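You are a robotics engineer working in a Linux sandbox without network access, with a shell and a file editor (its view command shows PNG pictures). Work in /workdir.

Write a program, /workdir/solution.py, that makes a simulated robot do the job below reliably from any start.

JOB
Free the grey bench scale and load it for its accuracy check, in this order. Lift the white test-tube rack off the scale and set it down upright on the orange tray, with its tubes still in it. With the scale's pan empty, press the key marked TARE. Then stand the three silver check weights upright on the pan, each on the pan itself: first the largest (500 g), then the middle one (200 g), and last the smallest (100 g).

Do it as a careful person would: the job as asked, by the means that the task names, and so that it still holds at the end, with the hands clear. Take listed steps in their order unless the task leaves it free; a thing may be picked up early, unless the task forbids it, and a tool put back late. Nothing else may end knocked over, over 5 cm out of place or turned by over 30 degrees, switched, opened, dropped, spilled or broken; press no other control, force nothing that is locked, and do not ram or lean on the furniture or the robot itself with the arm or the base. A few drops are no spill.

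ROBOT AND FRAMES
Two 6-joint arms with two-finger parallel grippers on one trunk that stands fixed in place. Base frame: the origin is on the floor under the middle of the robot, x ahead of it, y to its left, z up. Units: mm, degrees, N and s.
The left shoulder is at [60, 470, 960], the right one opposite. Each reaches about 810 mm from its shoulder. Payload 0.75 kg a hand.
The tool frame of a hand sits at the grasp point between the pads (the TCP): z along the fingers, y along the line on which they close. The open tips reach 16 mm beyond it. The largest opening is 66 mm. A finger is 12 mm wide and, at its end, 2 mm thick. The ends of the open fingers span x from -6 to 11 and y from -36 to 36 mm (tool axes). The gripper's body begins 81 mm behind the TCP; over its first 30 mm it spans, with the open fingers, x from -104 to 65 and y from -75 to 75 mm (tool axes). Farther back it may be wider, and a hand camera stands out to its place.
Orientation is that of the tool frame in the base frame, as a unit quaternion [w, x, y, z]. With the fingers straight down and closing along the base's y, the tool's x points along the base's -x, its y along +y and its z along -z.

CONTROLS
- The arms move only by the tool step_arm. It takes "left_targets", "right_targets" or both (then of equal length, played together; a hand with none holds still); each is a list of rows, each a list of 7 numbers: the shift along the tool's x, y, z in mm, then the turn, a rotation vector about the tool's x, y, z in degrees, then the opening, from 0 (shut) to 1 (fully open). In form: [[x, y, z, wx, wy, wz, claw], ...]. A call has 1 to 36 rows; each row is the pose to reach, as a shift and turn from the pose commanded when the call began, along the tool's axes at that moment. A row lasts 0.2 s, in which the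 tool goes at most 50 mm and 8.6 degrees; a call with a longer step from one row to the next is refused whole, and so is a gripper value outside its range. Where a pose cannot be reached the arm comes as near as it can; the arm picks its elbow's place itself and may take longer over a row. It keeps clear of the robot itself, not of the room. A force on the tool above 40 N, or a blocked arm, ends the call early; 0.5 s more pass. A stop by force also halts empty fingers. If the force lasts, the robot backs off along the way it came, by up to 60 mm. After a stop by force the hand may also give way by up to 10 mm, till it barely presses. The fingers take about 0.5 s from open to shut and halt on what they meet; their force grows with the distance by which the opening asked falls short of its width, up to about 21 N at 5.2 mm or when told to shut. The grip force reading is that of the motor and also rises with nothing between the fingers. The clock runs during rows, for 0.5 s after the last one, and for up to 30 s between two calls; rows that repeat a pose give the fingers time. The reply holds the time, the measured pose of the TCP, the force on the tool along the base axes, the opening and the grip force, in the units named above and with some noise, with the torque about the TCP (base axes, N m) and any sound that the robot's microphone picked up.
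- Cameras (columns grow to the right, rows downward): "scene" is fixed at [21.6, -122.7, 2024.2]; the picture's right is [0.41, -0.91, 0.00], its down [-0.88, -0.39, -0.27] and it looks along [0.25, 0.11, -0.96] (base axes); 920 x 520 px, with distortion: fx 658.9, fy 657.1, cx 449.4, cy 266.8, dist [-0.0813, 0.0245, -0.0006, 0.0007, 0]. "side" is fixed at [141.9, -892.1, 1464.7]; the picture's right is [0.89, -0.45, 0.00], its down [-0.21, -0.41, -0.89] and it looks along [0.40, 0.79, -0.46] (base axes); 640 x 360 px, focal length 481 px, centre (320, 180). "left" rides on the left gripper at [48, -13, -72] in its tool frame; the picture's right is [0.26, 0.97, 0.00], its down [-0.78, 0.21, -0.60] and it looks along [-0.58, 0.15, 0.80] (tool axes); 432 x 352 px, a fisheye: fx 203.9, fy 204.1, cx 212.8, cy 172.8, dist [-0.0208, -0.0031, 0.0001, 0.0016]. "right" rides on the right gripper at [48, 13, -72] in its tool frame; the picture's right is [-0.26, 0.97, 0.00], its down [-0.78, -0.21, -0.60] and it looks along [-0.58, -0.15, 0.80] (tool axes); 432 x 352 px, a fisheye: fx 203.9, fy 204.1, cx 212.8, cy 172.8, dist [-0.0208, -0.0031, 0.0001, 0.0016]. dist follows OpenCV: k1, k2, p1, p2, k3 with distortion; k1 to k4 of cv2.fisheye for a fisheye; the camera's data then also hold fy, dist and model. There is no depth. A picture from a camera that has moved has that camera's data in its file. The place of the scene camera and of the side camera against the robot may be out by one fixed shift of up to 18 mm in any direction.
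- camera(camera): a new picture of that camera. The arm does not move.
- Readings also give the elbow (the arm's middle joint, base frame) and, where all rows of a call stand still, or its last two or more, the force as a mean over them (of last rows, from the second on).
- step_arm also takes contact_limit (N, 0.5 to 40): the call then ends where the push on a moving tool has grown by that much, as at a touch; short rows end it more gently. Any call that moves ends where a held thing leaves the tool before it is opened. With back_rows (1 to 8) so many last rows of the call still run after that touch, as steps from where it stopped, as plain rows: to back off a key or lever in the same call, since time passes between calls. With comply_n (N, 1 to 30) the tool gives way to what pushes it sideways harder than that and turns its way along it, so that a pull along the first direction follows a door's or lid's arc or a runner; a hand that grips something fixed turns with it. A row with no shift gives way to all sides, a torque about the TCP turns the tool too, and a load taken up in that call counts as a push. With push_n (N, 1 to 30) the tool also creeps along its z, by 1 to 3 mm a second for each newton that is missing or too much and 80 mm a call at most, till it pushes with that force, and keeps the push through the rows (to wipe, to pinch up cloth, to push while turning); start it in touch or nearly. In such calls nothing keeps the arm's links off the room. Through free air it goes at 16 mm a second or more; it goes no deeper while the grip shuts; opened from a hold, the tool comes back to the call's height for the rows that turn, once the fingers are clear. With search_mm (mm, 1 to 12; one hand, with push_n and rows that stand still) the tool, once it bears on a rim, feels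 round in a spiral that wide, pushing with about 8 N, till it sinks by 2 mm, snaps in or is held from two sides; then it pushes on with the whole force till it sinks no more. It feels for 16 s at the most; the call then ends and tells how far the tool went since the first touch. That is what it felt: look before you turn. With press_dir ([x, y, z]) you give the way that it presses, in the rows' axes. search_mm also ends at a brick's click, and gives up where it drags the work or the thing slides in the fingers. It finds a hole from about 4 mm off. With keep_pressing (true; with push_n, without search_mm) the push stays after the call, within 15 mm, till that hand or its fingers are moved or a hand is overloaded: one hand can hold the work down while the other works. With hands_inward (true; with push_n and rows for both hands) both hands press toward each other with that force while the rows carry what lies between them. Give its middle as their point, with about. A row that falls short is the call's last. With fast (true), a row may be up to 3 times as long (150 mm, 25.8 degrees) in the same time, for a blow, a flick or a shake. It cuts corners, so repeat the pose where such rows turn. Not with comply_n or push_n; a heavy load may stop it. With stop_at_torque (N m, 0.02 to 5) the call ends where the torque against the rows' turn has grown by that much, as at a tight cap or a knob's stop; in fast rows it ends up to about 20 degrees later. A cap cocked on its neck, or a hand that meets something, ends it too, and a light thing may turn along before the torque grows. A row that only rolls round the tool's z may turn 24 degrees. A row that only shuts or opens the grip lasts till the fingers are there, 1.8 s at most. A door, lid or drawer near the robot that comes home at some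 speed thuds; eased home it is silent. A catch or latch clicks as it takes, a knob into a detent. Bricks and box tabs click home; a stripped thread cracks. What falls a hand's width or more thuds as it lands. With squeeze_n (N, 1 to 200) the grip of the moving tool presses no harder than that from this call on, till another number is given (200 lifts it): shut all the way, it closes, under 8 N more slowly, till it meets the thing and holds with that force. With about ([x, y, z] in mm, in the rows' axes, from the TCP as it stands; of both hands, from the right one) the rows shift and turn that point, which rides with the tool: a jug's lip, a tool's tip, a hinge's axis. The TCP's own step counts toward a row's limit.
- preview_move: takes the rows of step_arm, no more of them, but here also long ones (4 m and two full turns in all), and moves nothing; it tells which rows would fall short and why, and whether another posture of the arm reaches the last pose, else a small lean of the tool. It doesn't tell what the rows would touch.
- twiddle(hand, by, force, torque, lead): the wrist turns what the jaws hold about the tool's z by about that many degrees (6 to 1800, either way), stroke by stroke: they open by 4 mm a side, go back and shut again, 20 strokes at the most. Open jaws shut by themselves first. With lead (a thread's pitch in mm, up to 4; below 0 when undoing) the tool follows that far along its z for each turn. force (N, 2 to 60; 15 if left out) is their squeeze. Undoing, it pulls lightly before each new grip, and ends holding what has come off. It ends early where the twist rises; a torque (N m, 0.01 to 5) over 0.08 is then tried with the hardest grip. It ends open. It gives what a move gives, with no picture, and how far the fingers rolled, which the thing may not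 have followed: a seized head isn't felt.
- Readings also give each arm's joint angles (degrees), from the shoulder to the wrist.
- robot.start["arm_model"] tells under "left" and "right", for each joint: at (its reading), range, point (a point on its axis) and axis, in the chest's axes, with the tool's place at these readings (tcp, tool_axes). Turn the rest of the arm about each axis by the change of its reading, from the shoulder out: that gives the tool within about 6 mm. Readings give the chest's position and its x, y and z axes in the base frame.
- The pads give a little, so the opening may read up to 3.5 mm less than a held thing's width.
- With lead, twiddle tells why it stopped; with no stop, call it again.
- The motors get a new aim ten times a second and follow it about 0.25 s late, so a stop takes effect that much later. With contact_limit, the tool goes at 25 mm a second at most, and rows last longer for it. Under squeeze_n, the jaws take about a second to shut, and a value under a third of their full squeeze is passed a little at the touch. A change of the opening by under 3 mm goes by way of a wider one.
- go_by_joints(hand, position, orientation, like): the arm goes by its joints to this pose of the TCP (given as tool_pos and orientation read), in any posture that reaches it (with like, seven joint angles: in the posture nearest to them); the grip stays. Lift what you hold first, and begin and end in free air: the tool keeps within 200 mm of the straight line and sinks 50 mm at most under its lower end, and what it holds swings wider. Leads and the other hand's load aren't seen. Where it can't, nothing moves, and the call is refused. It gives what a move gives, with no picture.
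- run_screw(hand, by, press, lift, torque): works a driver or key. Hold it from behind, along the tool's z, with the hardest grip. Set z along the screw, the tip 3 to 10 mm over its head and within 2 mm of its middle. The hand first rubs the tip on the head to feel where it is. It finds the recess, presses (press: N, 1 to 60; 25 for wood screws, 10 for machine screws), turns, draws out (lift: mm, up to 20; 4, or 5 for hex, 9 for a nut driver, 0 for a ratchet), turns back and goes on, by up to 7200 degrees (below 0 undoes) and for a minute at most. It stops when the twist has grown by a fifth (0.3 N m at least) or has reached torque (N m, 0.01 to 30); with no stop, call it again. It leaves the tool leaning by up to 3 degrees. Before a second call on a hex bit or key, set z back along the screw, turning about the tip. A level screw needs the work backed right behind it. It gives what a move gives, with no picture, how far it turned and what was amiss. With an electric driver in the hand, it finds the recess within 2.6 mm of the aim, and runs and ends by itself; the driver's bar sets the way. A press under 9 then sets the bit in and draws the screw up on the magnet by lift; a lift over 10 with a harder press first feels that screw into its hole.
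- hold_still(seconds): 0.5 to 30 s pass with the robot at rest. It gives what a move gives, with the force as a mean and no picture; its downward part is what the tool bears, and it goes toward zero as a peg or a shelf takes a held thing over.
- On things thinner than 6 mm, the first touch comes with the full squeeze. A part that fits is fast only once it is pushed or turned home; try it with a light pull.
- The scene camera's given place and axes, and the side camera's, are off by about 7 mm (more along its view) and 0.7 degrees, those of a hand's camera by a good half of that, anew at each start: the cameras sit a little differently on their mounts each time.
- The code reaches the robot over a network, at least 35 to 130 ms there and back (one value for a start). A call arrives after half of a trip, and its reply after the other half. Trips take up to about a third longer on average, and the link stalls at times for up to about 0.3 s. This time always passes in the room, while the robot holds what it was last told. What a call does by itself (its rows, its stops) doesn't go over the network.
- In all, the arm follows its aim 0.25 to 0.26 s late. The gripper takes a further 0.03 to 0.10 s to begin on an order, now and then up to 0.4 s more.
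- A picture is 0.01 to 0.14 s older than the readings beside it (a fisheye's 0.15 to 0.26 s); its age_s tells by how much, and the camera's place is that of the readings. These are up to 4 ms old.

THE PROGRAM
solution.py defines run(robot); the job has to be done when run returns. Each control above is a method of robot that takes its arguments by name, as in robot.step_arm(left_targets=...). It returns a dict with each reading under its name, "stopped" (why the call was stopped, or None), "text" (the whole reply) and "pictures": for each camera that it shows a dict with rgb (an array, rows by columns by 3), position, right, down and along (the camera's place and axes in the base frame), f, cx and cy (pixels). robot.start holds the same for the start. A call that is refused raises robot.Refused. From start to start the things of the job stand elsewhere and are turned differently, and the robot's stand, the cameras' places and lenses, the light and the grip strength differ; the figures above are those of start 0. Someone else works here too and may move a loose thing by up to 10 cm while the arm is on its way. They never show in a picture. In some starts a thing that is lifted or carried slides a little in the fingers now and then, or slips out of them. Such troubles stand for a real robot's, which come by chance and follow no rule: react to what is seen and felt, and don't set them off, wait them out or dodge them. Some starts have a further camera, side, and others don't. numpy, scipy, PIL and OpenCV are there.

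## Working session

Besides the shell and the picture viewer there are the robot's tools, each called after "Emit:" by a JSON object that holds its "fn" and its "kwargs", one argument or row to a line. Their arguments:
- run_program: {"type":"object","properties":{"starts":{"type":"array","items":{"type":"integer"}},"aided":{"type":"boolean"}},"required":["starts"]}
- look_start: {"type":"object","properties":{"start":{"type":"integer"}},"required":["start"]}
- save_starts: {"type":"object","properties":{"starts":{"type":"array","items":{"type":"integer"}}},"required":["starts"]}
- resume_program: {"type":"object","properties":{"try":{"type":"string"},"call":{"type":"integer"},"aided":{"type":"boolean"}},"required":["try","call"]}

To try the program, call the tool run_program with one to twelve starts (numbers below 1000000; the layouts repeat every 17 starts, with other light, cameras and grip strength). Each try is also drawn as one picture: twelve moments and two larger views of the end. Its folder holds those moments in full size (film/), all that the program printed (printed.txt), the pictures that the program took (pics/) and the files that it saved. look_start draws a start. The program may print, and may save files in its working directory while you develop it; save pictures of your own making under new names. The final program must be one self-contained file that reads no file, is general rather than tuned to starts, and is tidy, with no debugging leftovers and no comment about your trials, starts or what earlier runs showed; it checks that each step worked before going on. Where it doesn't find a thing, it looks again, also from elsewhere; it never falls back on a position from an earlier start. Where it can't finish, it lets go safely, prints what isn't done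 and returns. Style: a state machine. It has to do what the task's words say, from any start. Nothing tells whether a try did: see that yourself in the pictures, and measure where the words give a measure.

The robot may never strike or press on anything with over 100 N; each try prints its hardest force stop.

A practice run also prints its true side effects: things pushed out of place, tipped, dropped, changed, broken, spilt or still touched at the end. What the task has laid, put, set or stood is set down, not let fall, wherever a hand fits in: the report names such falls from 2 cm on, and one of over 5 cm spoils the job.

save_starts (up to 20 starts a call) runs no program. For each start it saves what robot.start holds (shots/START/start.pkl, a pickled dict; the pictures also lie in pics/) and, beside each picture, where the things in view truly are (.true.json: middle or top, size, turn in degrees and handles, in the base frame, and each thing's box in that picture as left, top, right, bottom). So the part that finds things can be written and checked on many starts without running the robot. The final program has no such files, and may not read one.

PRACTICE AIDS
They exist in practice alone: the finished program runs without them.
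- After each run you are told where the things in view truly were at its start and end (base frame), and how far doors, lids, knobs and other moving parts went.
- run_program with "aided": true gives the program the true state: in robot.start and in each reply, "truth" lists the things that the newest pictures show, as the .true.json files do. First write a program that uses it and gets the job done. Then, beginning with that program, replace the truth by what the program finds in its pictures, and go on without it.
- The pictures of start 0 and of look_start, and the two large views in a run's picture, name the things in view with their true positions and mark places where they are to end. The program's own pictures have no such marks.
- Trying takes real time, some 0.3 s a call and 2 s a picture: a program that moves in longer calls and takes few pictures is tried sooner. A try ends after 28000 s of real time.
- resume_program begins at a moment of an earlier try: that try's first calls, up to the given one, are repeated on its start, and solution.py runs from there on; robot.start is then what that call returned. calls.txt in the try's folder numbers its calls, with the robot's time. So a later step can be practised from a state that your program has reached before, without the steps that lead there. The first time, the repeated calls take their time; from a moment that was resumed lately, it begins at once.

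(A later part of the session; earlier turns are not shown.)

```bash
cd /workdir; cat dev/parts/o_find.py dev/parts/p_moves.py
```

```text
# ---------------------------------------------------------------- finding the tray
# Its frame lies in the middle of its rim, with y along its length.

TRAY_CORNER = 20.0


def tray_outline(tray):
    arcs = [apply(shift(*(TRAY_HALF - TRAY_CORNER) * signs, -2) @ turn(0, 0, 90 * k + angle), [TRAY_CORNER, 0, 0])
            for k, signs in enumerate([(1, 1), (-1, 1), (-1, -1), (1, -1)]) for angle in (0, 30, 60, 90)]
    return apply(tray, polygon(arcs, 10))


def orangeness(view):
    red, green, blue = np.moveaxis(view.rgb, -1, 0)
    return np.clip((red - blue) / (red + 25), 0, 0.65) * (green > blue - 10)


def track_tray(view, guess, sigma):
    """The pose of the tray near a guess, or None unless both a long and a short side bear it out."""
    edges = Edges(view, orangeness(view), 0.015)
    tray = edges.refine(tray_outline, guess, sigma, [14, 7, 3])
    runs = np.abs(unit(np.diff(tray_outline(np.eye(4)), axis=1)[:, 0]))
    return tray if all(edges.match(tray_outline(tray)[runs[:, axis] > 0.5])[0] > 0.25 for axis in (0, 1)) else None


def tray_stamp(x, y):
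    outside = np.maximum(x - TRAY_HALF[0], y - TRAY_HALF[1])
    return np.select([outside < -24, outside < 0, outside < 20], [0.2, 1, -1])


def locate_tray(view, plane, half, sigma):
    """The pose of the tray anywhere on a part of a plane, or None."""
    flat, seen, places = flattened(view, orangeness(view), plane, half, 4)
    score, place = best_stamp(np.clip(flat / 0.15 - 1, -0.5, 1) * seen, places, tray_stamp, np.arange(-90, 90, 3))
    return track_tray(view, plane @ place, sigma) if score > 0.2 else None


# ---------------------------------------------------------------- finding the scale
# It is known by the panel with its keys. Its frame lies in the middle of the pan's top.

PANEL = np.concatenate([rectangle(-16, 64.3, -49.8, 195, -2.5, 12),  # the label
                        rectangle(-9, 9, -20, 20, 0, 7)[:, ::-1],  # TARE
                        rectangle(-9, 9, 123, 164, 0, 8)[:, ::-1],  # ON/OFF
                        rectangle(22.5, 65, 7.5, 136.5, -1, 12)[:, ::-1],  # the display
                        rectangle(65.5, 76.7, 10, 134.5, -1.5, 12)])  # the lamps


def panel_outline(key):
    return apply(key, PANEL)


def panel_guesses(view, plane, half, depth):
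    """Sets of poses of the TARE key: one for each spot that has its teal, or the green of the middle lamp."""
    red, green, blue = np.moveaxis(view.rgb, -1, 0)
    for hue, mark in ((np.minimum(green, blue) - red, np.zeros(3)), (green - np.maximum(red, blue), np.array([71, 72, -1.5]))):
        marks = moved(plane, KEY[:3, :3] @ mark)
        flat, seen, places = flattened(view, hue / (green + 15), marks, half, 2)
        tint = ndimage.gaussian_filter(flat * seen, 4)
        peaks = np.flatnonzero((tint == ndimage.maximum_filter(tint, 15)) & (tint > 0.03))
        turned = np.array([turn(0, 0, yaw) @ pose(KEY[:3, :3]) @ shift(*-mark) for yaw in np.arange(-30, 31, 2)])
        for spot in apply(marks, places.reshape(-1, 3)[peaks[np.argsort(-tint.flat[peaks])[:20]]]):
            nearer = np.arange(-2 * depth, 2 * depth + 1, 5)[:, None] * unit(spot - view.pose[:3, 3])
            shifts = lattice([-4, 0, 4], np.arange(-9, 10, 3), [0]).reshape(-1, 1, 3) + nearer
            yield moved(turned[:, None], spot + shifts.reshape(-1, 3)).reshape(-1, 4, 4)


def locate_scale(view, plane, half, sigma):
    """The pose of the scale whose TARE key lies near a plane, or None."""
    edges, rough, found = Edges(view, np.sqrt(view.grey), 0.1), [], [(0.3, None)]
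    for keys in panel_guesses(view, plane, half, sigma[2]):
        scores = np.multiply(*edges.match(carried(keys, PANEL[::2])))
        rough.append((scores.max(), keys[scores.argmax()]))
    for _, key in sorted(rough, key=lambda f: -f[0])[:4]:
        key = edges.refine(panel_outline, key, sigma, [6, 4, 2.5, 2])
        agreement, share = edges.match(panel_outline(key))
        found.append((agreement * np.sqrt(share), key @ inverse(KEY)))
    return max(found, key=lambda f: f[0])[1]


def locate_front(view, pan):
    """The x of the bench's front edge, where it is brighter than the floor, or None."""
    line = rectangle(0, 1, -600, 600, 0, 15)[-80:]
    frames = np.array([level(x, pan[1, 3], BENCH, yaw) for x in pan[0, 3] + np.arange(-320, -120) for yaw in np.linspace(-1.5, 1.5, 13)])
    agreement, _ = Edges(view, np.sqrt(view.grey), 0.4).match(carried(frames, line))
    return frames[agreement.argmax()][0, 3] if agreement.max() > 0.25 else None


# ---------------------------------------------------------------- finding the weights
# The frame of a weight lies in the middle of its foot, with z along its axis.


def weight_outline(size, frames, eye):
    """The lines that a weight shows from an eye, for an array of its poses; hidden pieces have no length."""
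    diameter, height = WEIGHTS[size]
    foot, axis = frames[..., None, :3, 3], frames[..., None, :3, 2]
    above = ((eye - foot) * axis).sum(-1, keepdims=True)
    aside = eye - foot - above * axis
    out = unit(aside)
    across = np.cross(axis, out)

    def line(radius, z, angles):
        points = foot + height * z * axis + diameter * radius * (np.cos(angles) * out + np.sin(angles) * across)
        return np.stack([points[..., :-1, :], points[..., 1:, :]], -2)

    limb = np.arccos(np.minimum(diameter / 2 / (np.linalg.norm(aside, axis=-1, keepdims=True) + 1e-6), 1))
    front, around = np.linspace(-1, 1, 9)[:, None] * limb, np.linspace(-np.pi, np.pi, 17)[:, None]
    shoulder = line(0.485, 0.755, around)
    middles = shoulder.mean(-2)
    at_knob = middles + (eye - middles) * 0.155 * height / np.maximum(above - 0.755 * height, 1)
    hidden = np.linalg.norm(at_knob - foot - 0.91 * height * axis, axis=-1) < 0.4 * diameter
    shoulder[hidden] = middles[hidden][:, None]
    sides = [line(0.5, np.linspace(0.02, 0.7, 7)[:, None], side * limb) for side in (-1, 1)]
    return np.concatenate([*sides, line(0.5, 0, front), shoulder, line(0.36, 0.95, around), line(0.36, 0.87, front)], -3)


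def rate_weight(edges, size, frames):
    """How well each of many poses of a weight is borne out by the edges."""
    scores = []
    for chunk in np.array_split(frames, len(frames) // 500 + 1):
        agreement, share = edges.match(weight_outline(size, chunk, edges.view.pose[:3, 3]))
        scores.append(agreement * np.sqrt(share))
    return np.concatenate(scores)


def weight_candidates(edges, size, frames, sigma, count):
    """The scores and refined poses of the best few of many poses of a weight, each at another place."""
    diameter, height = WEIGHTS[size]
    busy = cv2.blur(np.linalg.norm(edges.field, axis=-1), (9, 9))
    frames = frames[edges.view.sample(busy, edges.view.pixels(carried(frames, np.array([0, 0, 0.8 * height])))) > 0.12]
    scores, found = rate_weight(edges, size, frames), []
    while len(found) < count and scores.max(initial=0) > 0:
        best = frames[scores.argmax()]
        scores[np.linalg.norm((frames - best)[:, :3, 3], axis=1) < diameter] = 0
        best = edges.refine(lambda t: weight_outline(size, t, edges.view.pose[:3, 3]), best, sigma, [3, 2])
        found.append((rate_weight(edges, size, best[None])[0], best))
    return found


def weight_edges(view):
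    return Edges(view, np.sqrt(view.grey), 0.05, signed=False)


def locate_weight(view, size, guess, reach, least):
    """The pose of a weight in a hand's picture, or None if no weight or one of another size is there."""
    edges, steps = weight_edges(view), np.arange(-reach, reach + 0.1, 1.5)
    guesses, sigma = guess[None], [3, 3, 2, 1.5, 1.5, 0.01]
    if not stands(guess):
        guesses, sigma = turned_about(size, guess, np.add.outer([0, 180], [-14, -7, 0, 7, 14]).flat), [2, 3, 3, 5, 1.5, 0.01]
    frames = moved(guesses[:, None], lattice(steps, steps, [-4, 0, 4]).reshape(-1, 3)).reshape(-1, 4, 4)
    score, found = max(weight_candidates(edges, size, frames, sigma, 2) + [(least, None)], key=lambda f: f[0])
    if found is None:
        return None
    frames = frames[np.linalg.norm((frames - found)[:, :2, 3], axis=1) < 20]
    rivals = [rate_weight(edges, other, frames).max(initial=0) for other in WEIGHTS if other != size]
    return found if score > max(rivals) else None


def sight_weights(view, frames, misses):
    """The weights seen from afar, by size; frames holds each one's possible poses, and misses the places tried in vain."""
    edges, options = weight_edges(view), []
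    for size in frames:
        options.append([(0.25, size, None)])
        for score, place in weight_candidates(edges, size, frames[size], [2, 2, 0.1, 0.1, 0.1, 0.01], 6):
            tried = sum(name == size and gap(place, other)[0] < 15 for name, other in misses)
            options[-1].append((score - 0.08 * tried, size, place))

    def apart(a, b):
        first, second = (unit(apply(place, [0, 0, 0.6 * WEIGHTS[size][1]]) - view.pose[:3, 3]) for _, size, place in (a, b))
        return np.linalg.norm(first - second) * gap(view.pose, a[2])[0] > 0.45 * (WEIGHTS[a[1]][0] + WEIGHTS[b[1]][0])

    for choice in sorted(itertools.product(*options), key=lambda choice: -sum(option[0] for option in choice)):
        seen = [option for option in choice if option[2] is not None]
        if all(apart(a, b) for a, b in itertools.combinations(seen, 2)):
            return {size: place for _, size, place in seen}


# ---------------------------------------------------------------- choosing grips

PINCH_OPENING = 54.0
PINCH_DEPTH = 13.0
STANDOFF = 75.0
PLAY = 20.0  # how much wider than a weight the fingers open


def pinch(end, facing, lean):
    """The tool in the rack's frame, its tips level with the deck: one outside an end plate, one over the third cell."""
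    column = -RACK_PITCH[0] / 2 * np.cos(np.radians(facing))
    return stance([column, end * 99.5, 0], facing, lean) @ shift(*-TIP)


def raised(tools, heights):
    """Rows of copies of poses at several heights above them."""
    return np.stack([shift(0, 0, height) @ tools for height in heights], -3)


def rate_pinch(hand, grip, room, rack, heights):
    return rate(hand, raised(rack @ pinch(*grip), heights)[None], hand_points(PINCH_OPENING),
                room.solids(("rack", "switch box")))[0]


def plan_rack(hands, room, holding=None):
    """The legs of the rack's way to the tray, each a hand, its grip and the pose in which it gives the rack up.

    A grip is an end, a facing and a lean; holding is the hand and grip that have the rack already."""
    picks, drops = {}, {}
    for who in itertools.product(hands, itertools.product((-1, 1), (0, 180), (0, 7, 14))):
        leaning = (who[1][2] / 10) ** 2
        if holding:
            picks[who] = 0 if who == holding else np.inf
        else:
            picks[who] = leaning + rate_pinch(*who, room, room.rack, (0, 30, 60))
        drops[who] = min(((leaning + rate_pinch(*who, room, bed, (0, 40, 80)), bed) for bed in room.beds()), key=lambda drop: drop[0])
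    plans = [(picks[who] + drops[who][0], [(*who, drops[who][1])]) for who in picks]
    meetings = [(level(x, y, PAN_TOP + RACK_HEIGHT + 22, yaw), 12 + max(room.front + 60 - x, 0) / 20)
                for x, y, yaw in itertools.product((340, 400), (-40, 0, 40), (0, 180))]
    for meeting, extra in meetings + [(room.rack, 6)] * bool(holding):
        there = {who: rate_pinch(*who, room, meeting, (0, 60)) for who in picks if min(picks[who], drops[who][0]) < 1000}
        if meeting is room.rack:
            there[holding] = 0
        for giver, taker in itertools.product(there, there):
            if giver[0] is not taker[0] and giver[1][0] != taker[1][0]:
                cost = extra + picks[giver] + there[giver] + there[taker] + drops[taker][0]
                plans.append((cost, [(*giver, meeting), (*taker, drops[taker][1])]))
    cost, legs = min(plans, key=lambda plan: plan[0])
    if cost > 1000:
        raise Trouble("the rack or the tray is out of reach")
    return legs


def weight_grips(size, headings, leans):
    """Tools in the frame of a weight, with their tips a little past the middle of its body."""
    return stance([0, 0, 0.2 * WEIGHTS[size][1] + 13], headings, leans) @ shift(-TIP[0], 0, 6 - TIP[2])


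def side_grips(size, leans):
    """Grips on a lying weight at leans from its axis, each with the camera on either side."""
    rolls = np.array([0, -14, 14])
    return [weight_grips(size, rolls + heading, sign * lean) for lean in leans for heading, sign in ((0, 1), (180, -1))]


def standing_off(tools):
    """Poses a way back along the fingers, and above the weights."""
    back = tools @ shift(0, 0, -STANDOFF)
    back[..., 2, 3] = np.maximum(back[..., 2, 3], BENCH + 110)
    return back


def approach(tools):
    """Rows of poses on the way between grips and their standoffs."""
    return np.stack([tools, shift(0, 0, 15) @ tools, tools @ shift(0, 0, -35), standing_off(tools)], -3)


def rate_grips(hand, room, size, tools, without=(), margin=25):
    points = np.r_[hand_points(WEIGHTS[size][0] + PLAY), block_points((-8, -8, 0), (16, 8, 10))]
    return rate(hand, approach(tools), points, room.solids((size, *without)), margin)


def pan_places(room, size, reserved):
    """Poses in which a weight may stand on the pan, and their costs: off its middle, or near reserved points."""
    diameter, height = WEIGHTS[size]
    spots = lattice([-60, -20, 20], np.linspace(-90, 90, 5), [0], np.arange(0, 360, 22.5)).reshape(-1, 4)
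    places = room.pan @ np.array([level(*spot) for spot in spots])
    low = reserved[reserved[:, 2] < PAN_TOP + height + 20]
    apart = np.linalg.norm(places[:, None, :2, 3] - low[:, :2], axis=-1).min(1, initial=500) - diameter / 2
    return places, (spots[:, :2] ** 2).sum(1) / 110 ** 2 + 200 * np.maximum(1 - apart / 40, 0) ** 4


def handier_places(hands, room, size):
    """Other poses for a lying weight, near by and well inside the bench or the pan, and the costs of standing it up from them."""
    weight = room.weights[size]
    shifts = lattice([-60, 0, 60], [-70, 0, 70], [0]).reshape(-1, 1, 3)
    places = moved(turned_about(size, weight, range(0, 360, 20)), shifts).reshape(-1, 4, 4)
    if weight[2, 3] > PAN_TOP:
        inside = (np.abs(apply(inverse(room.pan), places[:, :3, 3])[:, :2]) < PAN_HALF - 50).all(1)
    else:
        inside = places[:, 0, 3] > room.front + 70
    costs = [rate_grips(hand, room, size, places @ weight_grips(size, 0, 48)) for hand in hands]
    return places, np.min(costs, 0) + 1000 * ~inside


def plan_spot(hand, room, size, grip, places):
    """The best of some places for a weight that is held in a grip: its cost and the tool pose."""
    tools = places[0] @ grip
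    cost = places[1] + rate_grips(hand, room, size, tools, ("pan",), 35)
    return cost.min(), tools[cost.argmin()]


def plan_transfer(hands, room, size, grips, places):
    """The hand that best takes a weight to one of some places, its tool poses at both ends, and those places; or None.

    The grips come in sets, and the easiest of each set is tried."""
    options = []
    for hand, alike in itertools.product(hands, grips):
        cost = rate_grips(hand, room, size, room.weights[size] @ alike)
        grip = alike[cost.argmin()]
        lean = polar(hand, room.weights[size] @ grip)[4]
        options.append((cost.min() + ((lean - 12) / 25) ** 2, hand, grip))
    best, plan = 1000, None
    for cost, hand, grip in sorted(options, key=lambda option: option[0]):
        if cost < best:
            more, spot = plan_spot(hand, room, size, grip, places)
            if cost + more < best:
                best, plan = cost + more, (hand, room.weights[size] @ grip, spot, places)
    return plan


def plan_weight(hands, room, size, reserved):
    """The transfer that stands a weight on the pan, or else lays it so that this can be done."""
    places = pan_places(room, size, reserved)
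    if stands(room.weights[size]):
        grips = [weight_grips(size, np.arange(0, 360, 7.5), lean) for lean in (-24, -12, 0, 12, 24, 36, 44, 52)]
        plan = plan_transfer(hands, room, size, grips, places)
    else:
        plan = plan_transfer(hands, room, size, side_grips(size, (44, 48, 52)), places)
        plan = plan or plan_transfer(hands, room, size, side_grips(size, range(42, 139, 16)), handier_places(hands, room, size))
    if plan is None:
        raise Trouble(f"the {size} weight is out of reach")
    return plan


def reserve(hands, room, sizes):
    """Points over the pan that the hands will need when they bring these later weights."""
    reserved = np.zeros((0, 3))
    for size in reversed(sizes):
        with contextlib.suppress(Trouble, KeyError):
            spot = plan_weight(hands, room, size, reserved)[2]
            reserved = np.r_[reserved, carried(approach(spot), hand_points(WEIGHTS[size][0] + PLAY)).reshape(-1, 3)]
    return reserved


def plan_key(hands, room):
    """The hand that best presses the TARE key, and its tool in the key's frame as it touches."""
    headings, leans = lattice(np.arange(-60, 61, 15), [0, 12, 24, 35]).reshape(-1, 2).T
    tools = room.pan @ stance(KEY[:3, 3], headings, leans) @ shift(*-TIP)
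    ways = np.stack([tools, standing_off(tools)], 1)
    slant = np.degrees(np.arccos(np.clip(-tools[:, :3, 2] @ (room.pan @ KEY)[:3, 2], -1, 1)))
    costs = np.array([rate(hand, ways, hand_points(0)[40:], room.solids()) + (slant / 20) ** 2 for hand in hands])
    if costs.min() > 1000:
        raise Trouble("the TARE key is out of reach")
    which, index = np.unravel_index(costs.argmin(), costs.shape)
    return hands[which], inverse(room.pan @ KEY) @ tools[index]


def plan_look(hands, room, place, distance, preferred=0):
    """The hand that best sees a place from about a distance, past its fingers, and its tool pose for that."""
    headings, leans = lattice(np.arange(-90, 91, 15), [-40, -25, -10, 5]).reshape(-1, 2).T
    options = []
    for hand, stretch in itertools.product(hands, (1, 1.3, 1.7, 2.1)):
        eye = hand.mount[:3, 3]
        sight = np.linspace(eye, eye + stretch * distance * unit([0, 0, -40] - eye), 10)
        tools = stance(place, headings, leans) @ shift(*-sight[-1])
        points = np.r_[hand_points(FULL_OPENING), sight[:1 if room.front is None else 6]]
        cost = rate(hand, tools[:, None], points, room.solids(), 70)
        cost += 5 * (stretch - 1) + ((headings - preferred) / 50) ** 2 + ((leans + 30) / 20) ** 2
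        options.append((cost.min(), hand, tools[cost.argmin()]))
    cost, hand, tool = min(options, key=lambda option: option[0])
    if cost > 1000:
        raise Trouble("there is no place to look from")
    return hand, tool


def vantage(hand, tool):
    """An easy stance near a tool pose: a little nearer the shoulder and leaning more, as far as need be."""
    tools = from_polar(hand, polar(hand, tool) + np.arange(10)[:, None] * [-10, 0, 0, 0, 2, 0])
    return tools[np.argmin(strain(hand, tools) + np.arange(10) * 0.5)]
```

```bash
cd /workdir; head -c 29000 dev/parts/r_job.py
```

```text
# ---------------------------------------------------------------- the job

DOWNWARD = np.array([0.0, 0.0, -1.0])
PINCHED_WIDTH = 42.5
EMPTY_WIDTH = 5.0
WHOLE_BENCH = (400, 1150)  # half the length and width of the area in which things are sought
EXACT = [3, 3, 1.5, 0.6, 0.6, 0.8]  # spreads of poses that the hands learn from
ONLY_LEVEL = [500, 500, 1.5, 0.6, 0.6, 100]
MAX_TROUBLES = 12  # in any one step of the job


class Job:
    """The state machine. Each state is a method that gives the next one, or raises Trouble."""

    def __init__(self, robot):
        self.link = Link(robot)
        self.hands = [Hand(self.link, name) for name in ("left", "right")]
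        self.room = Room()
        self.scene_error = None  # how far the scene camera's stated height is out
        self.backdrop = None  # the scene camera's view before the last load was taken up
        self.fallen = {}  # for each thing that has left a hand unbidden, the pose in which it was last held
        self.misses = []  # weights that a hand did not find where they had seemed to be
        self.pinch = None  # the grip on the rack while it is held
        self.goal = self.places = None  # where the load is to go, and where else it might
        self.placed = set()  # the things that a hand has set down, and has not taken up since
        self.tared = False
        self.troubles = 0

    def run(self):
        state = self.survey
        while state:
            try:
                state = state()
            except (Trouble, ValueError) as trouble:
                print(f"{state.__name__}: {trouble}")
                self.troubles += 1
                state = self.recover
            if self.troubles >= MAX_TROUBLES:
                self.troubles, state = 0, self.give_up

    def left_to_do(self):
        """The steps that are not done, in their order."""
        steps = {"rack": "rack" in self.placed and self.room.rack_on_tray(), "tare": self.tared}
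        steps |= {size: size in self.placed and self.room.on_pan(size) for size in WEIGHTS}
        return [step for step, done in steps.items() if not done]

    def note_placed(self, name):
        self.placed.add(name)
        self.fallen.pop(name, None)
        self.troubles = max(self.troubles - MAX_TROUBLES // 2, 0)

    # -- moving about

    @property
    def holder(self):
        return next((hand for hand in self.hands if hand.load), None)

    def other(self, hand):
        return self.hands[hand is self.hands[0]]

    def go(self, hand, goal, speed=200, without=()):
        """Moves a hand to a stance, round the things and the other hand."""
        solids = self.room.solids((*without, hand.load and hand.load.name))
        solids += [block_planes(self.other(hand).tool, *block) for block in (*HAND_BLOCKS, FINGER_BLOCK)]
        hand.follow(route(hand, goal, solids, self.room.front), speed)

    def park(self, hand):
        """Takes an empty hand out to its own side."""
        rest = from_polar(hand, np.array([280, 85 * np.sign(hand.base[1]), 1170, 0, 15, 0]))
        if not hand.load and gap(hand.tool, rest)[0] > 60:
            self.go(hand, rest)
            hand.grip(FULL_OPENING)

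    def travel(self, hand, goal, speed=200, without=()):
        self.park(self.other(hand))
        self.go(hand, goal, speed, without)

    def look_at(self, hands, place, distance, heading=0, zoom=1):
        """Brings one of some hands to see a place; gives the hand and its view."""
        hand, tool = plan_look(hands, self.room, place, distance, heading)
        hand.grip(FULL_OPENING)
        self.travel(hand, tool)
        return hand, hand.look(zoom)

    def let_go(self, hand, way_out):
        """Opens the fingers and draws them off by a shift."""
        hand.load = None
        hand.grip(hand.opening)
        hand.move(shift(*way_out) @ hand.tool, 50)

    def back_off(self, hand):
        """Frees a hand whose fingers are set for work, by drawing it back along them."""
        if hand.claw < 1:
            with contextlib.suppress(Trouble):
                self.let_go(hand, -45 * hand.tool[:3, 2])

    # -- looking over the bench

    def scene_view(self):
        view = View(self.link.picture("scene"), zoom=2)
        if self.scene_error is None:
            tray = locate_tray(view, shift(500, 0, TRAY_RIM), WHOLE_BENCH, [20, 20, 20, 0.01, 0.01, 5])
            self.scene_error = None if tray is None else tray[2, 3] - TRAY_RIM
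        view.pose = shift(0, 0, -(self.scene_error or 0)) @ view.pose
        return view

    def views(self, last_seen):
        """Pictures of the bench: from the scene camera, and then from the hands, first of the given places."""
        yield self.scene_view()
        yield self.scene_view()
        x, y = (480, 0) if self.room.pan is None else self.room.pan[:2, 3]
        sweep = [(x + ahead, y + aside, BENCH + 30) for aside in (-290, 290, -480, 520) for ahead in (-90, 100)]
        for place in [*last_seen, (x, y, PAN_TOP), *sweep]:
            try:
                view = self.look_at(self.hands, place, 260, zoom=2)[1]
            except Trouble:
                continue
            yield view

    def see_scale(self, view):
        """Notes the scale and the bench's edge, which stay where they are; tells whether they are known."""
        room = self.room
        if room.pan is None:
            pan = locate_scale(view, shift(450, 0, PAN_TOP + KEY[2, 3]), WHOLE_BENCH, LEVEL)
            room.pan = None if pan is None else level(*pan[:2, 3], PAN_TOP, yaw_of(pan))
        if room.pan is not None and room.front is None:
            room.front = locate_front(view, room.pan)
        return room.front is not None

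    def see_tray(self, view):
        tray = locate_tray(view, shift(500, 0, TRAY_RIM), WHOLE_BENCH, LEVEL)
        if tray is not None:
            self.room.tray = levelled(tray)
        return tray is not None

    def see_rack(self, view):
        """Notes the rack, on the pan or lower down. A pose known from near by is kept if this view agrees with it."""
        room = self.room
        if room.rack is not None:
            rack = sight_rack(view, [levelled(room.rack)], (150, 150))
            if rack is not None and np.less(gap(rack, levelled(room.rack)), (28, 6)).all():
                return True
        decks = PAN_TOP + RACK_HEIGHT, TRAY_FLOOR + RACK_HEIGHT
        rack = sight_rack(view, [shift(*room.pan[:2, 3], z) for z in decks], (300, 750))
        if view.fisheye and "rack" in self.fallen:
            rack = search_rack(view, level(*self.fallen["rack"][:2, 3], np.mean(decks), yaw_of(self.fallen["rack"])))
        if rack is not None:
            room.rack = rack
        return rack is not None

    def see_weights(self, view, sizes):
        """Notes those of some weights that a view shows, and gives their names."""
        room = self.room
        near = lattice(np.arange(-14, 15, 2), np.arange(-14, 15, 2), [0]).reshape(-1, 3)
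        found = sight_weights(view, {size: moved(room.weights[size], near) for size in sizes if size in self.placed}, [])
        view.hide(block_points(*TUBES_BLOCK), room.rack, 0)
        for size, place in (room.weights | found).items():
            if size in found or size not in sizes:
                view.hide(block_points(*weight_block(size)), place, 0)
        for size in self.fallen.keys() & sizes:
            found |= sight_weights(view, {size: self.fallen_poses(view, size)}, self.misses)
        view.hide(block_points(*SCALE_BLOCK), room.pan, 0)
        standing = moved(np.eye(4), room.bench_points(2.5))
        found |= sight_weights(view, {size: standing for size in sizes if size not in self.placed | set(found)}, self.misses)
        room.weights.update(found)
        return set(found)

    def fallen_poses(self, view, size):
        """The poses that a fallen weight may have, on the bench or the pan: near its fall, where the scene has changed."""
        feet = np.r_[self.room.bench_points(3), self.room.pan_points(3)]
        feet = feet[np.linalg.norm((feet - self.fallen[size][:3, 3])[:, :2], axis=1) < 350]
        if not view.fisheye:
            change = cv2.blur(np.abs(cv2.GaussianBlur(view.grey - self.backdrop.grey, (0, 0), 1.5)), (11, 11))
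            feet = feet[view.sample(change, view.pixels(feet + [0, 0, WEIGHTS[size][0] / 2])) > 8]
        attitudes = np.array([np.eye(4)] + [lying(size, yaw) for yaw in range(0, 360, 15)])
        return moved(attitudes[:, None], feet).reshape(-1, 4, 4)

    # -- the states

    def survey(self):
        """Finds, with the hands out of the way, what is done and what the next step needs."""
        for hand in self.hands:
            self.park(hand)
        room, seen = self.room, set()
        needed = {"scale", "tray", "rack", *self.placed, *self.left_to_do()[:1]} - {"tare"}
        last_seen = {"rack": room.rack} | room.weights | self.fallen
        for view in self.views(last_seen[name][:3, 3] for name in needed if name not in seen and last_seen.get(name) is not None):
            for name, see in (("scale", self.see_scale), ("tray", self.see_tray), ("rack", self.see_rack)):
                if name not in seen and (name != "rack" or "scale" in seen) and see(view):
                    seen.add(name)
            if seen >= {"scale", "tray", "rack"}:
                seen |= self.see_weights(view, [size for size in WEIGHTS if size not in seen])
            if not self.fallen and not view.fisheye:
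                self.backdrop = view
            if seen >= needed:
                return self.choose
        for size in set(WEIGHTS) - seen:
            room.weights.pop(size, None)
            self.placed.discard(size)
        raise Trouble("not found: " + ", ".join(sorted(needed - seen)))

    def choose(self):
        steps = self.left_to_do()
        if not steps:
            return self.finish
        if steps[0] in WEIGHTS:
            return self.take_weight if steps[0] in self.room.weights else self.survey
        return self.take_rack if steps[0] == "rack" else self.press_tare

    def sight_scale(self, hand, view):
        """The pose of the TARE key in a hand's view, from which the hand also learns its errors."""
        key = self.room.pan @ KEY
        pan = locate_scale(view, key, (100, 100), [10, 10, 10, 4, 4, 4])
        if pan is None:
            raise Trouble(f"the {hand.name} hand does not see the scale's keys")
        return hand.learn("key" if "scale" in hand.sightings else "scale", pan @ KEY, key, [2, 2, 1.5, 0.6, 1, 0.5])

    def calibrate(self, hand):
        """Has a hand look at the scale's panel, and so learn where it truly is."""
        middle = apply(self.room.pan @ KEY, [25, 72, 0])
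        self.sight_scale(*self.look_at([hand], middle, 210, (0, 40, -40)[self.troubles % 3]))

    def sight_tray(self, hand):
        """Has a hand look at the tray, to learn its errors at that end of the bench, provided that the tray stays put."""
        known = self.room.tray
        _, view = self.look_at([hand], known[:3, 3], 280, (0, 40, -40)[self.troubles % 3])
        tray = locate_tray(view, known, TRAY_HALF + 70, [10, 10, 10, 4, 4, 4])
        self.park(hand)
        if tray is None or not self.see_tray(self.scene_view()) or gap(self.room.tray, known)[0] > 5:
            raise Trouble("the tray is no longer where it was")
        hand.learn("tray", tray, known, EXACT)

    def view_rack(self, hand):
        """A hand's view, less what the other hand hides of it."""
        view, other = hand.look(), self.other(hand)
        if other.load:
            for block in (*HAND_BLOCKS, FINGER_BLOCK):
                view.hide(block_points(*block), other.tool, 5)
        return view

    def pinch_rack(self, hand, grip, refuge):
        """Guides a hand by its pictures down onto one end of the rack and shuts it, unless the rack proves to be elsewhere."""
        room, tool, known = self.room, pinch(*grip), self.room.rack
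        hand.grip(PINCH_OPENING)
        self.travel(hand, vantage(hand, shift(0, 0, 90) @ known @ tool @ shift(20, 0, 0)))
        for height, lean, rise in ((62, 6, 18), (25, 3, 9)):
            view = self.view_rack(hand)
            rack = locate_rack(view, [room.rack], lean, rise)
            if rack is None:
                rack = search_rack(view, room.rack)
            if rack is None:
                raise Trouble("the rack is no longer where it was")
            if np.greater(gap(rack, room.rack), (35, 9)).any():
                room.rack = rack
                self.troubles += 1
                return False
            if "rack" not in self.fallen:
                rack = hand.learn(f"rack {height}", rack, known, EXACT if gap(rack, known)[0] < 10 else ONLY_LEVEL)
            room.rack = rack
            hand.settle(rack @ shift(0, 0, height) @ tool, 1.5, 40)
        for height in (6, -4, -PINCH_DEPTH):
            rack = track_rack(self.view_rack(hand), room.rack, hand.tool)
            if rack is None or gap(rack, room.rack)[0] > 12:
                raise Trouble("the rack was lost from sight")
            room.rack = rack
            (hand.settle if height > -PINCH_DEPTH else hand.move)(rack @ shift(0, 0, height) @ tool, speed=35)
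        hand.grip(0, 4)
        if abs(hand.width - PINCHED_WIDTH) > 4:
            raise Trouble(f"the fingers shut to {hand.width:.0f} mm, which is not the rack's end")
        self.placed.discard("rack")
        hand.load, self.pinch = Load("rack", RACK_BLOCK, inverse(hand.tool) @ room.rack, refuge), grip
        return True

    def check_rack(self, hand):
        """Sees how the rack lies in the hand now, or hangs on a tube that the fingers have caught; gives the view."""
        if hand.width < EMPTY_WIDTH:
            raise Trouble("the rack is no longer in the hand")
        view, guess = hand.look(), hand.tool @ hand.load.held
        rack = track_rack(view, guess, hand.tool) if hand.width > PINCHED_WIDTH - 8 else None
        if rack is None:
            rack = search_rack(view, shift(0, 0, -20) @ guess)
        if rack is None:
            raise Trouble("the rack is not seen in the hand")
        hand.load.held, self.room.rack = inverse(hand.tool) @ rack, rack
        return view

    def lift_rack(self, hand, height):
        """Levels the rack with its deck at a height, and does so again once it has sagged in the fingers."""
        lifted = level(*self.room.rack[:2, 3], height, yaw_of(self.room.rack))
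        hand.settle(lifted @ inverse(hand.load.held), 2.5, 40)
        self.check_rack(hand)
        hand.settle(lifted @ inverse(hand.load.held), 2.5, 40)

    def take_rack(self):
        legs = plan_rack(self.hands, self.room)
        hand, grip, _ = legs[0]
        if "tray" not in legs[-1][0].sightings:
            self.sight_tray(legs[-1][0])
            return self.take_rack
        if "scale" not in hand.sightings:
            self.calibrate(hand)
            return self.take_rack
        if not self.pinch_rack(hand, grip, levelled(self.room.rack)):
            return self.take_rack
        self.lift_rack(hand, apply(self.room.rack, block_points(*RACK_BLOCK))[:, 2].max() + 20)
        return self.carry_rack

    def carry_rack(self):
        """Takes the rack to the tray, or to where the other hand can take it over."""
        hand = self.holder
        self.check_rack(hand)
        if hand.width < PINCHED_WIDTH - 8 and gap(self.room.rack, hand.load.refuge)[0] < 40:
            self.let_go(hand, (0, 0, 60))
            raise Trouble("the rack slipped as it was lifted")
        legs = plan_rack(self.hands, self.room, (hand, self.pinch))
        self.goal, target = legs[-1], legs[0][2]
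        if len(legs) == 1:
            self.travel(hand, shift(0, 0, 45) @ target @ inverse(hand.load.held), 100)
            return self.set_rack
        if gap(target, self.room.rack)[0] < 10:
            return self.pass_rack
        self.travel(hand, target @ inverse(hand.load.held), 100)
        return self.carry_rack

    def pass_rack(self):
        giver = self.holder
        if not self.pinch_rack(*self.goal):
            return self.carry_rack
        self.let_go(giver, (0, 0, 35))
        giver.move(vantage(giver, shift(0, 0, 45) @ giver.tool))
        self.park(giver)
        self.lift_rack(self.holder, PAN_TOP + RACK_HEIGHT + 22)
        return self.carry_rack

    def set_rack(self):
        """Centres the rack over the tray by the hand's pictures, and lowers it till the tray bears it."""
        hand, room = self.holder, self.room
        bed = inverse(room.tray) @ self.goal[2]
        for height in (40, 18, 7):
            view = self.check_rack(hand)
            view.hide(block_points(*RACK_BLOCK), room.rack)
            tray = track_tray(view, room.tray, [6, 6, 2, 0.5, 0.5, 0.7])
            if tray is not None:
                room.tray = level(*tray[:2, 3], TRAY_RIM, yaw_of(tray))
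            elif height > 20:
                return self.find_tray
            hand.settle(shift(0, 0, height) @ room.tray @ bed @ inverse(hand.load.held), 1.5, 40)
        if not hand.feel(DOWNWARD, 24):
            raise Trouble("the tray was not felt under the rack")
        room.rack = hand.tool @ hand.load.held
        self.note_placed("rack")
        self.let_go(hand, (0, 0, 35))
        hand.move(vantage(hand, shift(0, 0, 50) @ hand.tool))
        room.rack = locate_rack(hand.look(), [room.rack], 4.5, 12)
        return self.survey

    def find_tray(self):
        """Holds the rack aside, for the scene camera to see where the tray is now."""
        hand = self.holder
        aside = polar(hand, hand.tool)
        aside[1:3] = aside[1] - 55 * np.sign(hand.base[1]), PAN_TOP + RACK_HEIGHT + 30
        self.travel(hand, from_polar(hand, aside), 100)
        self.see_tray(self.scene_view())
        self.troubles += 1
        return self.carry_rack

    def press_tare(self):
        """Presses the key with shut fingers, till it clicks."""
        if any(place[2, 3] > PAN_TOP - 20 for place in self.room.weights.values()):
            raise Trouble("the pan is not empty")
        hand, touch = plan_key(self.hands, self.room)
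        if not hand.sightings:
            self.calibrate(hand)
        self.travel(hand, standing_off(self.room.pan @ KEY @ touch))
        key = self.sight_scale(hand, hand.look())
        hand.grip(0)
        hand.settle(key @ shift(0, 0, 25) @ touch, 2)
        self.link.sounds = ""
        hand.settle(key @ shift(0, 0, 7) @ touch)
        for _ in range(7):
            if "click" not in self.link.sounds:
                hand.move(shift(*-3 * key[:3, 2]) @ hand.tool, 20)
        self.tared = "click" in self.link.sounds
        hand.move(standing_off(key @ touch))
        if not self.tared:
            raise Trouble("the TARE key did not click")
        return self.survey

    def reserved(self, size):
        sizes = list(WEIGHTS)
        return reserve(self.hands, self.room, sizes[sizes.index(size) + 1:])

    def take_weight(self):
        """Guides a hand by its pictures round the body of the next weight, and lifts it a little."""
        room, size = self.room, self.left_to_do()[0]
        diameter, known = WEIGHTS[size][0], room.weights[size]
        hand, tool, _, self.places = plan_weight(self.hands, room, size, self.reserved(size))
        if not hand.sightings:
            self.calibrate(hand)
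            return self.take_weight
        grip = inverse(known) @ tool
        hand.grip(diameter + PLAY)
        self.travel(hand, standing_off(tool))
        for reach, back in ((27, 35), (9, 0)):
            weight = locate_weight(hand.look(), size, room.weights[size], reach, 0.27)
            if weight is None:
                self.misses.append((size, known))
                raise Trouble(f"the {size} weight is not where it was seen")
            if back and np.linalg.norm((weight - known)[:2, 3]) > 14:
                room.weights[size] = at_rest(moved(weight, [0, 0, known[2, 3] - weight[2, 3]]))
                return self.take_weight
            room.weights[size] = at_rest(hand.learn(size, weight, known, [3, 3, 2.5, 3, 3, 500]) if back else weight)
            hand.settle(room.weights[size] @ grip @ shift(0, 0, -back), 1 + back / 35)
        hand.grip(0, 4)
        if not -4 < hand.width - diameter < 2:
            self.misses.append((size, known))
            raise Trouble(f"the fingers shut to {hand.width:.0f} mm, which is not the {size} weight")
        held = inverse(hand.tool) @ room.weights[size]
        held[1, 3] = 0
        self.placed.discard(size)
        hand.load = Load(size, weight_block(size), held, room.weights[size])
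        hand.move(shift(0, 0, 15) @ hand.tool, 40)
        return self.carry_weight

    def check_weight(self, hand):
        """Tells by the fingers' width whether the weight has slid down to its knob since the last check, and notes it."""
        load = hand.load
        diameter, height = WEIGHTS[load.name]
        if hand.width < EMPTY_WIDTH:
            raise Trouble(f"the {load.name} weight is no longer in the hand")
        pads = (hand.tool @ shift(TIP[0], 0, TIP[2] - 4))[:3, 3]
        slid = hand.width < diameter - 4.5 and apply(inverse(hand.tool @ load.held), pads)[2] < 0.8 * height
        if slid:
            load.held = inverse(hand.tool) @ shift(*pads - [0, 0, 0.9 * height])
            self.places = pan_places(self.room, load.name, self.reserved(load.name))
        return slid

    def carry_weight(self):
        hand = self.holder
        size = hand.load.name
        self.check_weight(hand)
        cost, self.goal = plan_spot(hand, self.room, size, inverse(hand.load.held), self.places)
        if cost > 1000:
            raise Trouble(f"there is no room to set the {size} weight down")
        self.travel(hand, shift(0, 0, 25) @ self.goal, 110)
        return self.carry_weight if self.check_weight(hand) else self.set_weight

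    def set_weight(self):
        """Lowers the weight till the pan bears it."""
        hand, room = self.holder, self.room
        size = hand.load.name
        hand.settle(shift(0, 0, 20) @ self.goal, 2)
        if self.check_weight(hand):
            return self.carry_weight
        hand.move(shift(0, 0, 10) @ self.goal, 30)
        if not hand.feel(DOWNWARD, 27):
            raise Trouble(f"nothing was felt under the {size} weight")
        room.weights[size] = at_rest(self.goal @ hand.load.held)
        if room.on_pan(size):
            self.note_placed(size)
        self.let_go(hand, -35 * hand.tool[:3, 2])
        hand.move(standing_off(self.goal))
        return self.survey

    def recover(self):
        """After a trouble: frees the empty hands, and goes on with what is still held."""
        for hand in self.hands:
            if hand.load and hand.width < EMPTY_WIDTH:
                self.fallen[hand.load.name] = hand.tool @ hand.load.held
                if hand.load.name == "rack":
                    self.room.rack = None
                self.room.weights.pop(hand.load.name, None)
                hand.load = None
            if not hand.load:
                self.back_off(hand)
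        if self.holder is None:
            return self.survey
        self.park(self.other(self.holder))
        return self.carry_rack if self.holder.load.name == "rack" else self.carry_weight

    def give_up(self):
        """Puts down what is held, and takes the hands away."""
        for hand in self.hands:
            if hand.load:
                with contextlib.suppress(Trouble):
                    self.go(hand, shift(0, 0, 20) @ hand.load.refuge @ inverse(hand.load.held), 80)
                with contextlib.suppress(Trouble):
                    hand.feel(DOWNWARD, 240)
            self.back_off(hand)
            with contextlib.suppress(Trouble):
                self.park(hand)
        return self.finish

    def finish(self):
        words = {"rack": "standing the rack on the tray", "tare": "pressing TARE",
                 **{size: f"standing the {size} weight on the pan" for size in WEIGHTS}}
        steps = self.left_to_do()
        print("Not done: " + ", ".join(words[step] for step in steps) if steps else "The scale is tared and loaded.")


def run(robot):
    Job(robot).run()
```

```bash
cd /workdir; tail -c +29001 dev/parts/r_job.py; cat dev/logs.py dev/ed.py dev/t_h3.py
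```

```text
import sys,pickle,glob; sys.path.insert(0,'/workdir/dev')
from main import *
np.set_printoptions(precision=1,suppress=True,linewidth=200)
def logs(pattern):
    for f in sorted(glob.glob(f'/workdir/runs/{pattern}/log.pkl')):
        for e in pickle.load(open(f,'rb')):
            e['run']=f.split('/')[-2]; yield e
def view_of(e):
    if e['hand'] is None: return View(e['pic'],e.get('pose'),zoom=2)
    v=View(e['pic'],e['pose']); mask_fingers(v,e['tool'],e['width']); return v
def crop(v,c,half,k):
    g=lattice(np.arange(-half[1],half[1],1/k)+c[1],np.arange(-half[0],half[0],1/k)+c[0])[...,::-1]
    return cv2.remap(v.rgb,g.astype(np.float32),None,cv2.INTER_CUBIC).clip(0,255).astype(np.uint8)[:,:,::-1].copy()
def draw(im,px,c,half,k,col=(0,0,255),r=1):
    for p in px.reshape(-1,2): cv2.circle(im,tuple(int(a) for a in np.round((p-c+half)*k)),r,col,-1)
def sheet(ims,cols,out='/workdir/dev/a.png'):
    ims=ims+[ims[0]*0]*(-len(ims)%cols)
    cv2.imwrite(out,np.vstack([np.hstack(ims[i:i+cols]) for i in range(0,len(ims),cols)]))
def show(run,ns,cols=4,w=432):
    ims=[]
    for e in logs(run):
        if e['n'] in ns or e['tag'] in ns:
            im=e['pic']['rgb'][:,:,::-1]
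            if e['hand'] is None:
                v=view_of(e); P=e['truth'].get('scale pan'); c=v.pixels(np.array(P['top'])-[0,0,60]) if P else np.array([920,520]); im=crop(v,c,(432,352),.5)
            im=im.copy(); cv2.putText(im,f"{e['n']} {e['tag']}",(4,16),0,.5,(0,255,255),1); ims.append(cv2.resize(im,(w,w*352//432)))
    sheet(ims,min(cols,len(ims)))
def steps(run): return pickle.load(open(f'/workdir/runs/{run}/steps.pkl','rb'))
def edit(name, *pairs):
    p='/workdir/dev/parts/'+name; s=open(p).read()
    for a,b in pairs:
        if isinstance(a,tuple):
            i=s.index(a[0]); j=s.index(a[1],i) if a[1] else len(s); s=s[:i]+b+s[j:]
        else:
            assert s.count(a)==1,(name,a,s.count(a)); s=s.replace(a,b)
    open(p,'w').write(s)
from logs import *
for e in logs('014_start3'):
    if e['n'] in (39,45):
        v=view_of(e); g=e['tool']@e['load']['held']; import time; t0=time.time(); r=search_rack(v,shift(0,0,-20)@g); print(time.time()-t0)
        print(e['n'],None if r is None else (twist(inverse(g)@r),apply(r,[0,0,-34]),tilt_of(r),deck_evidence(v,r)))
```

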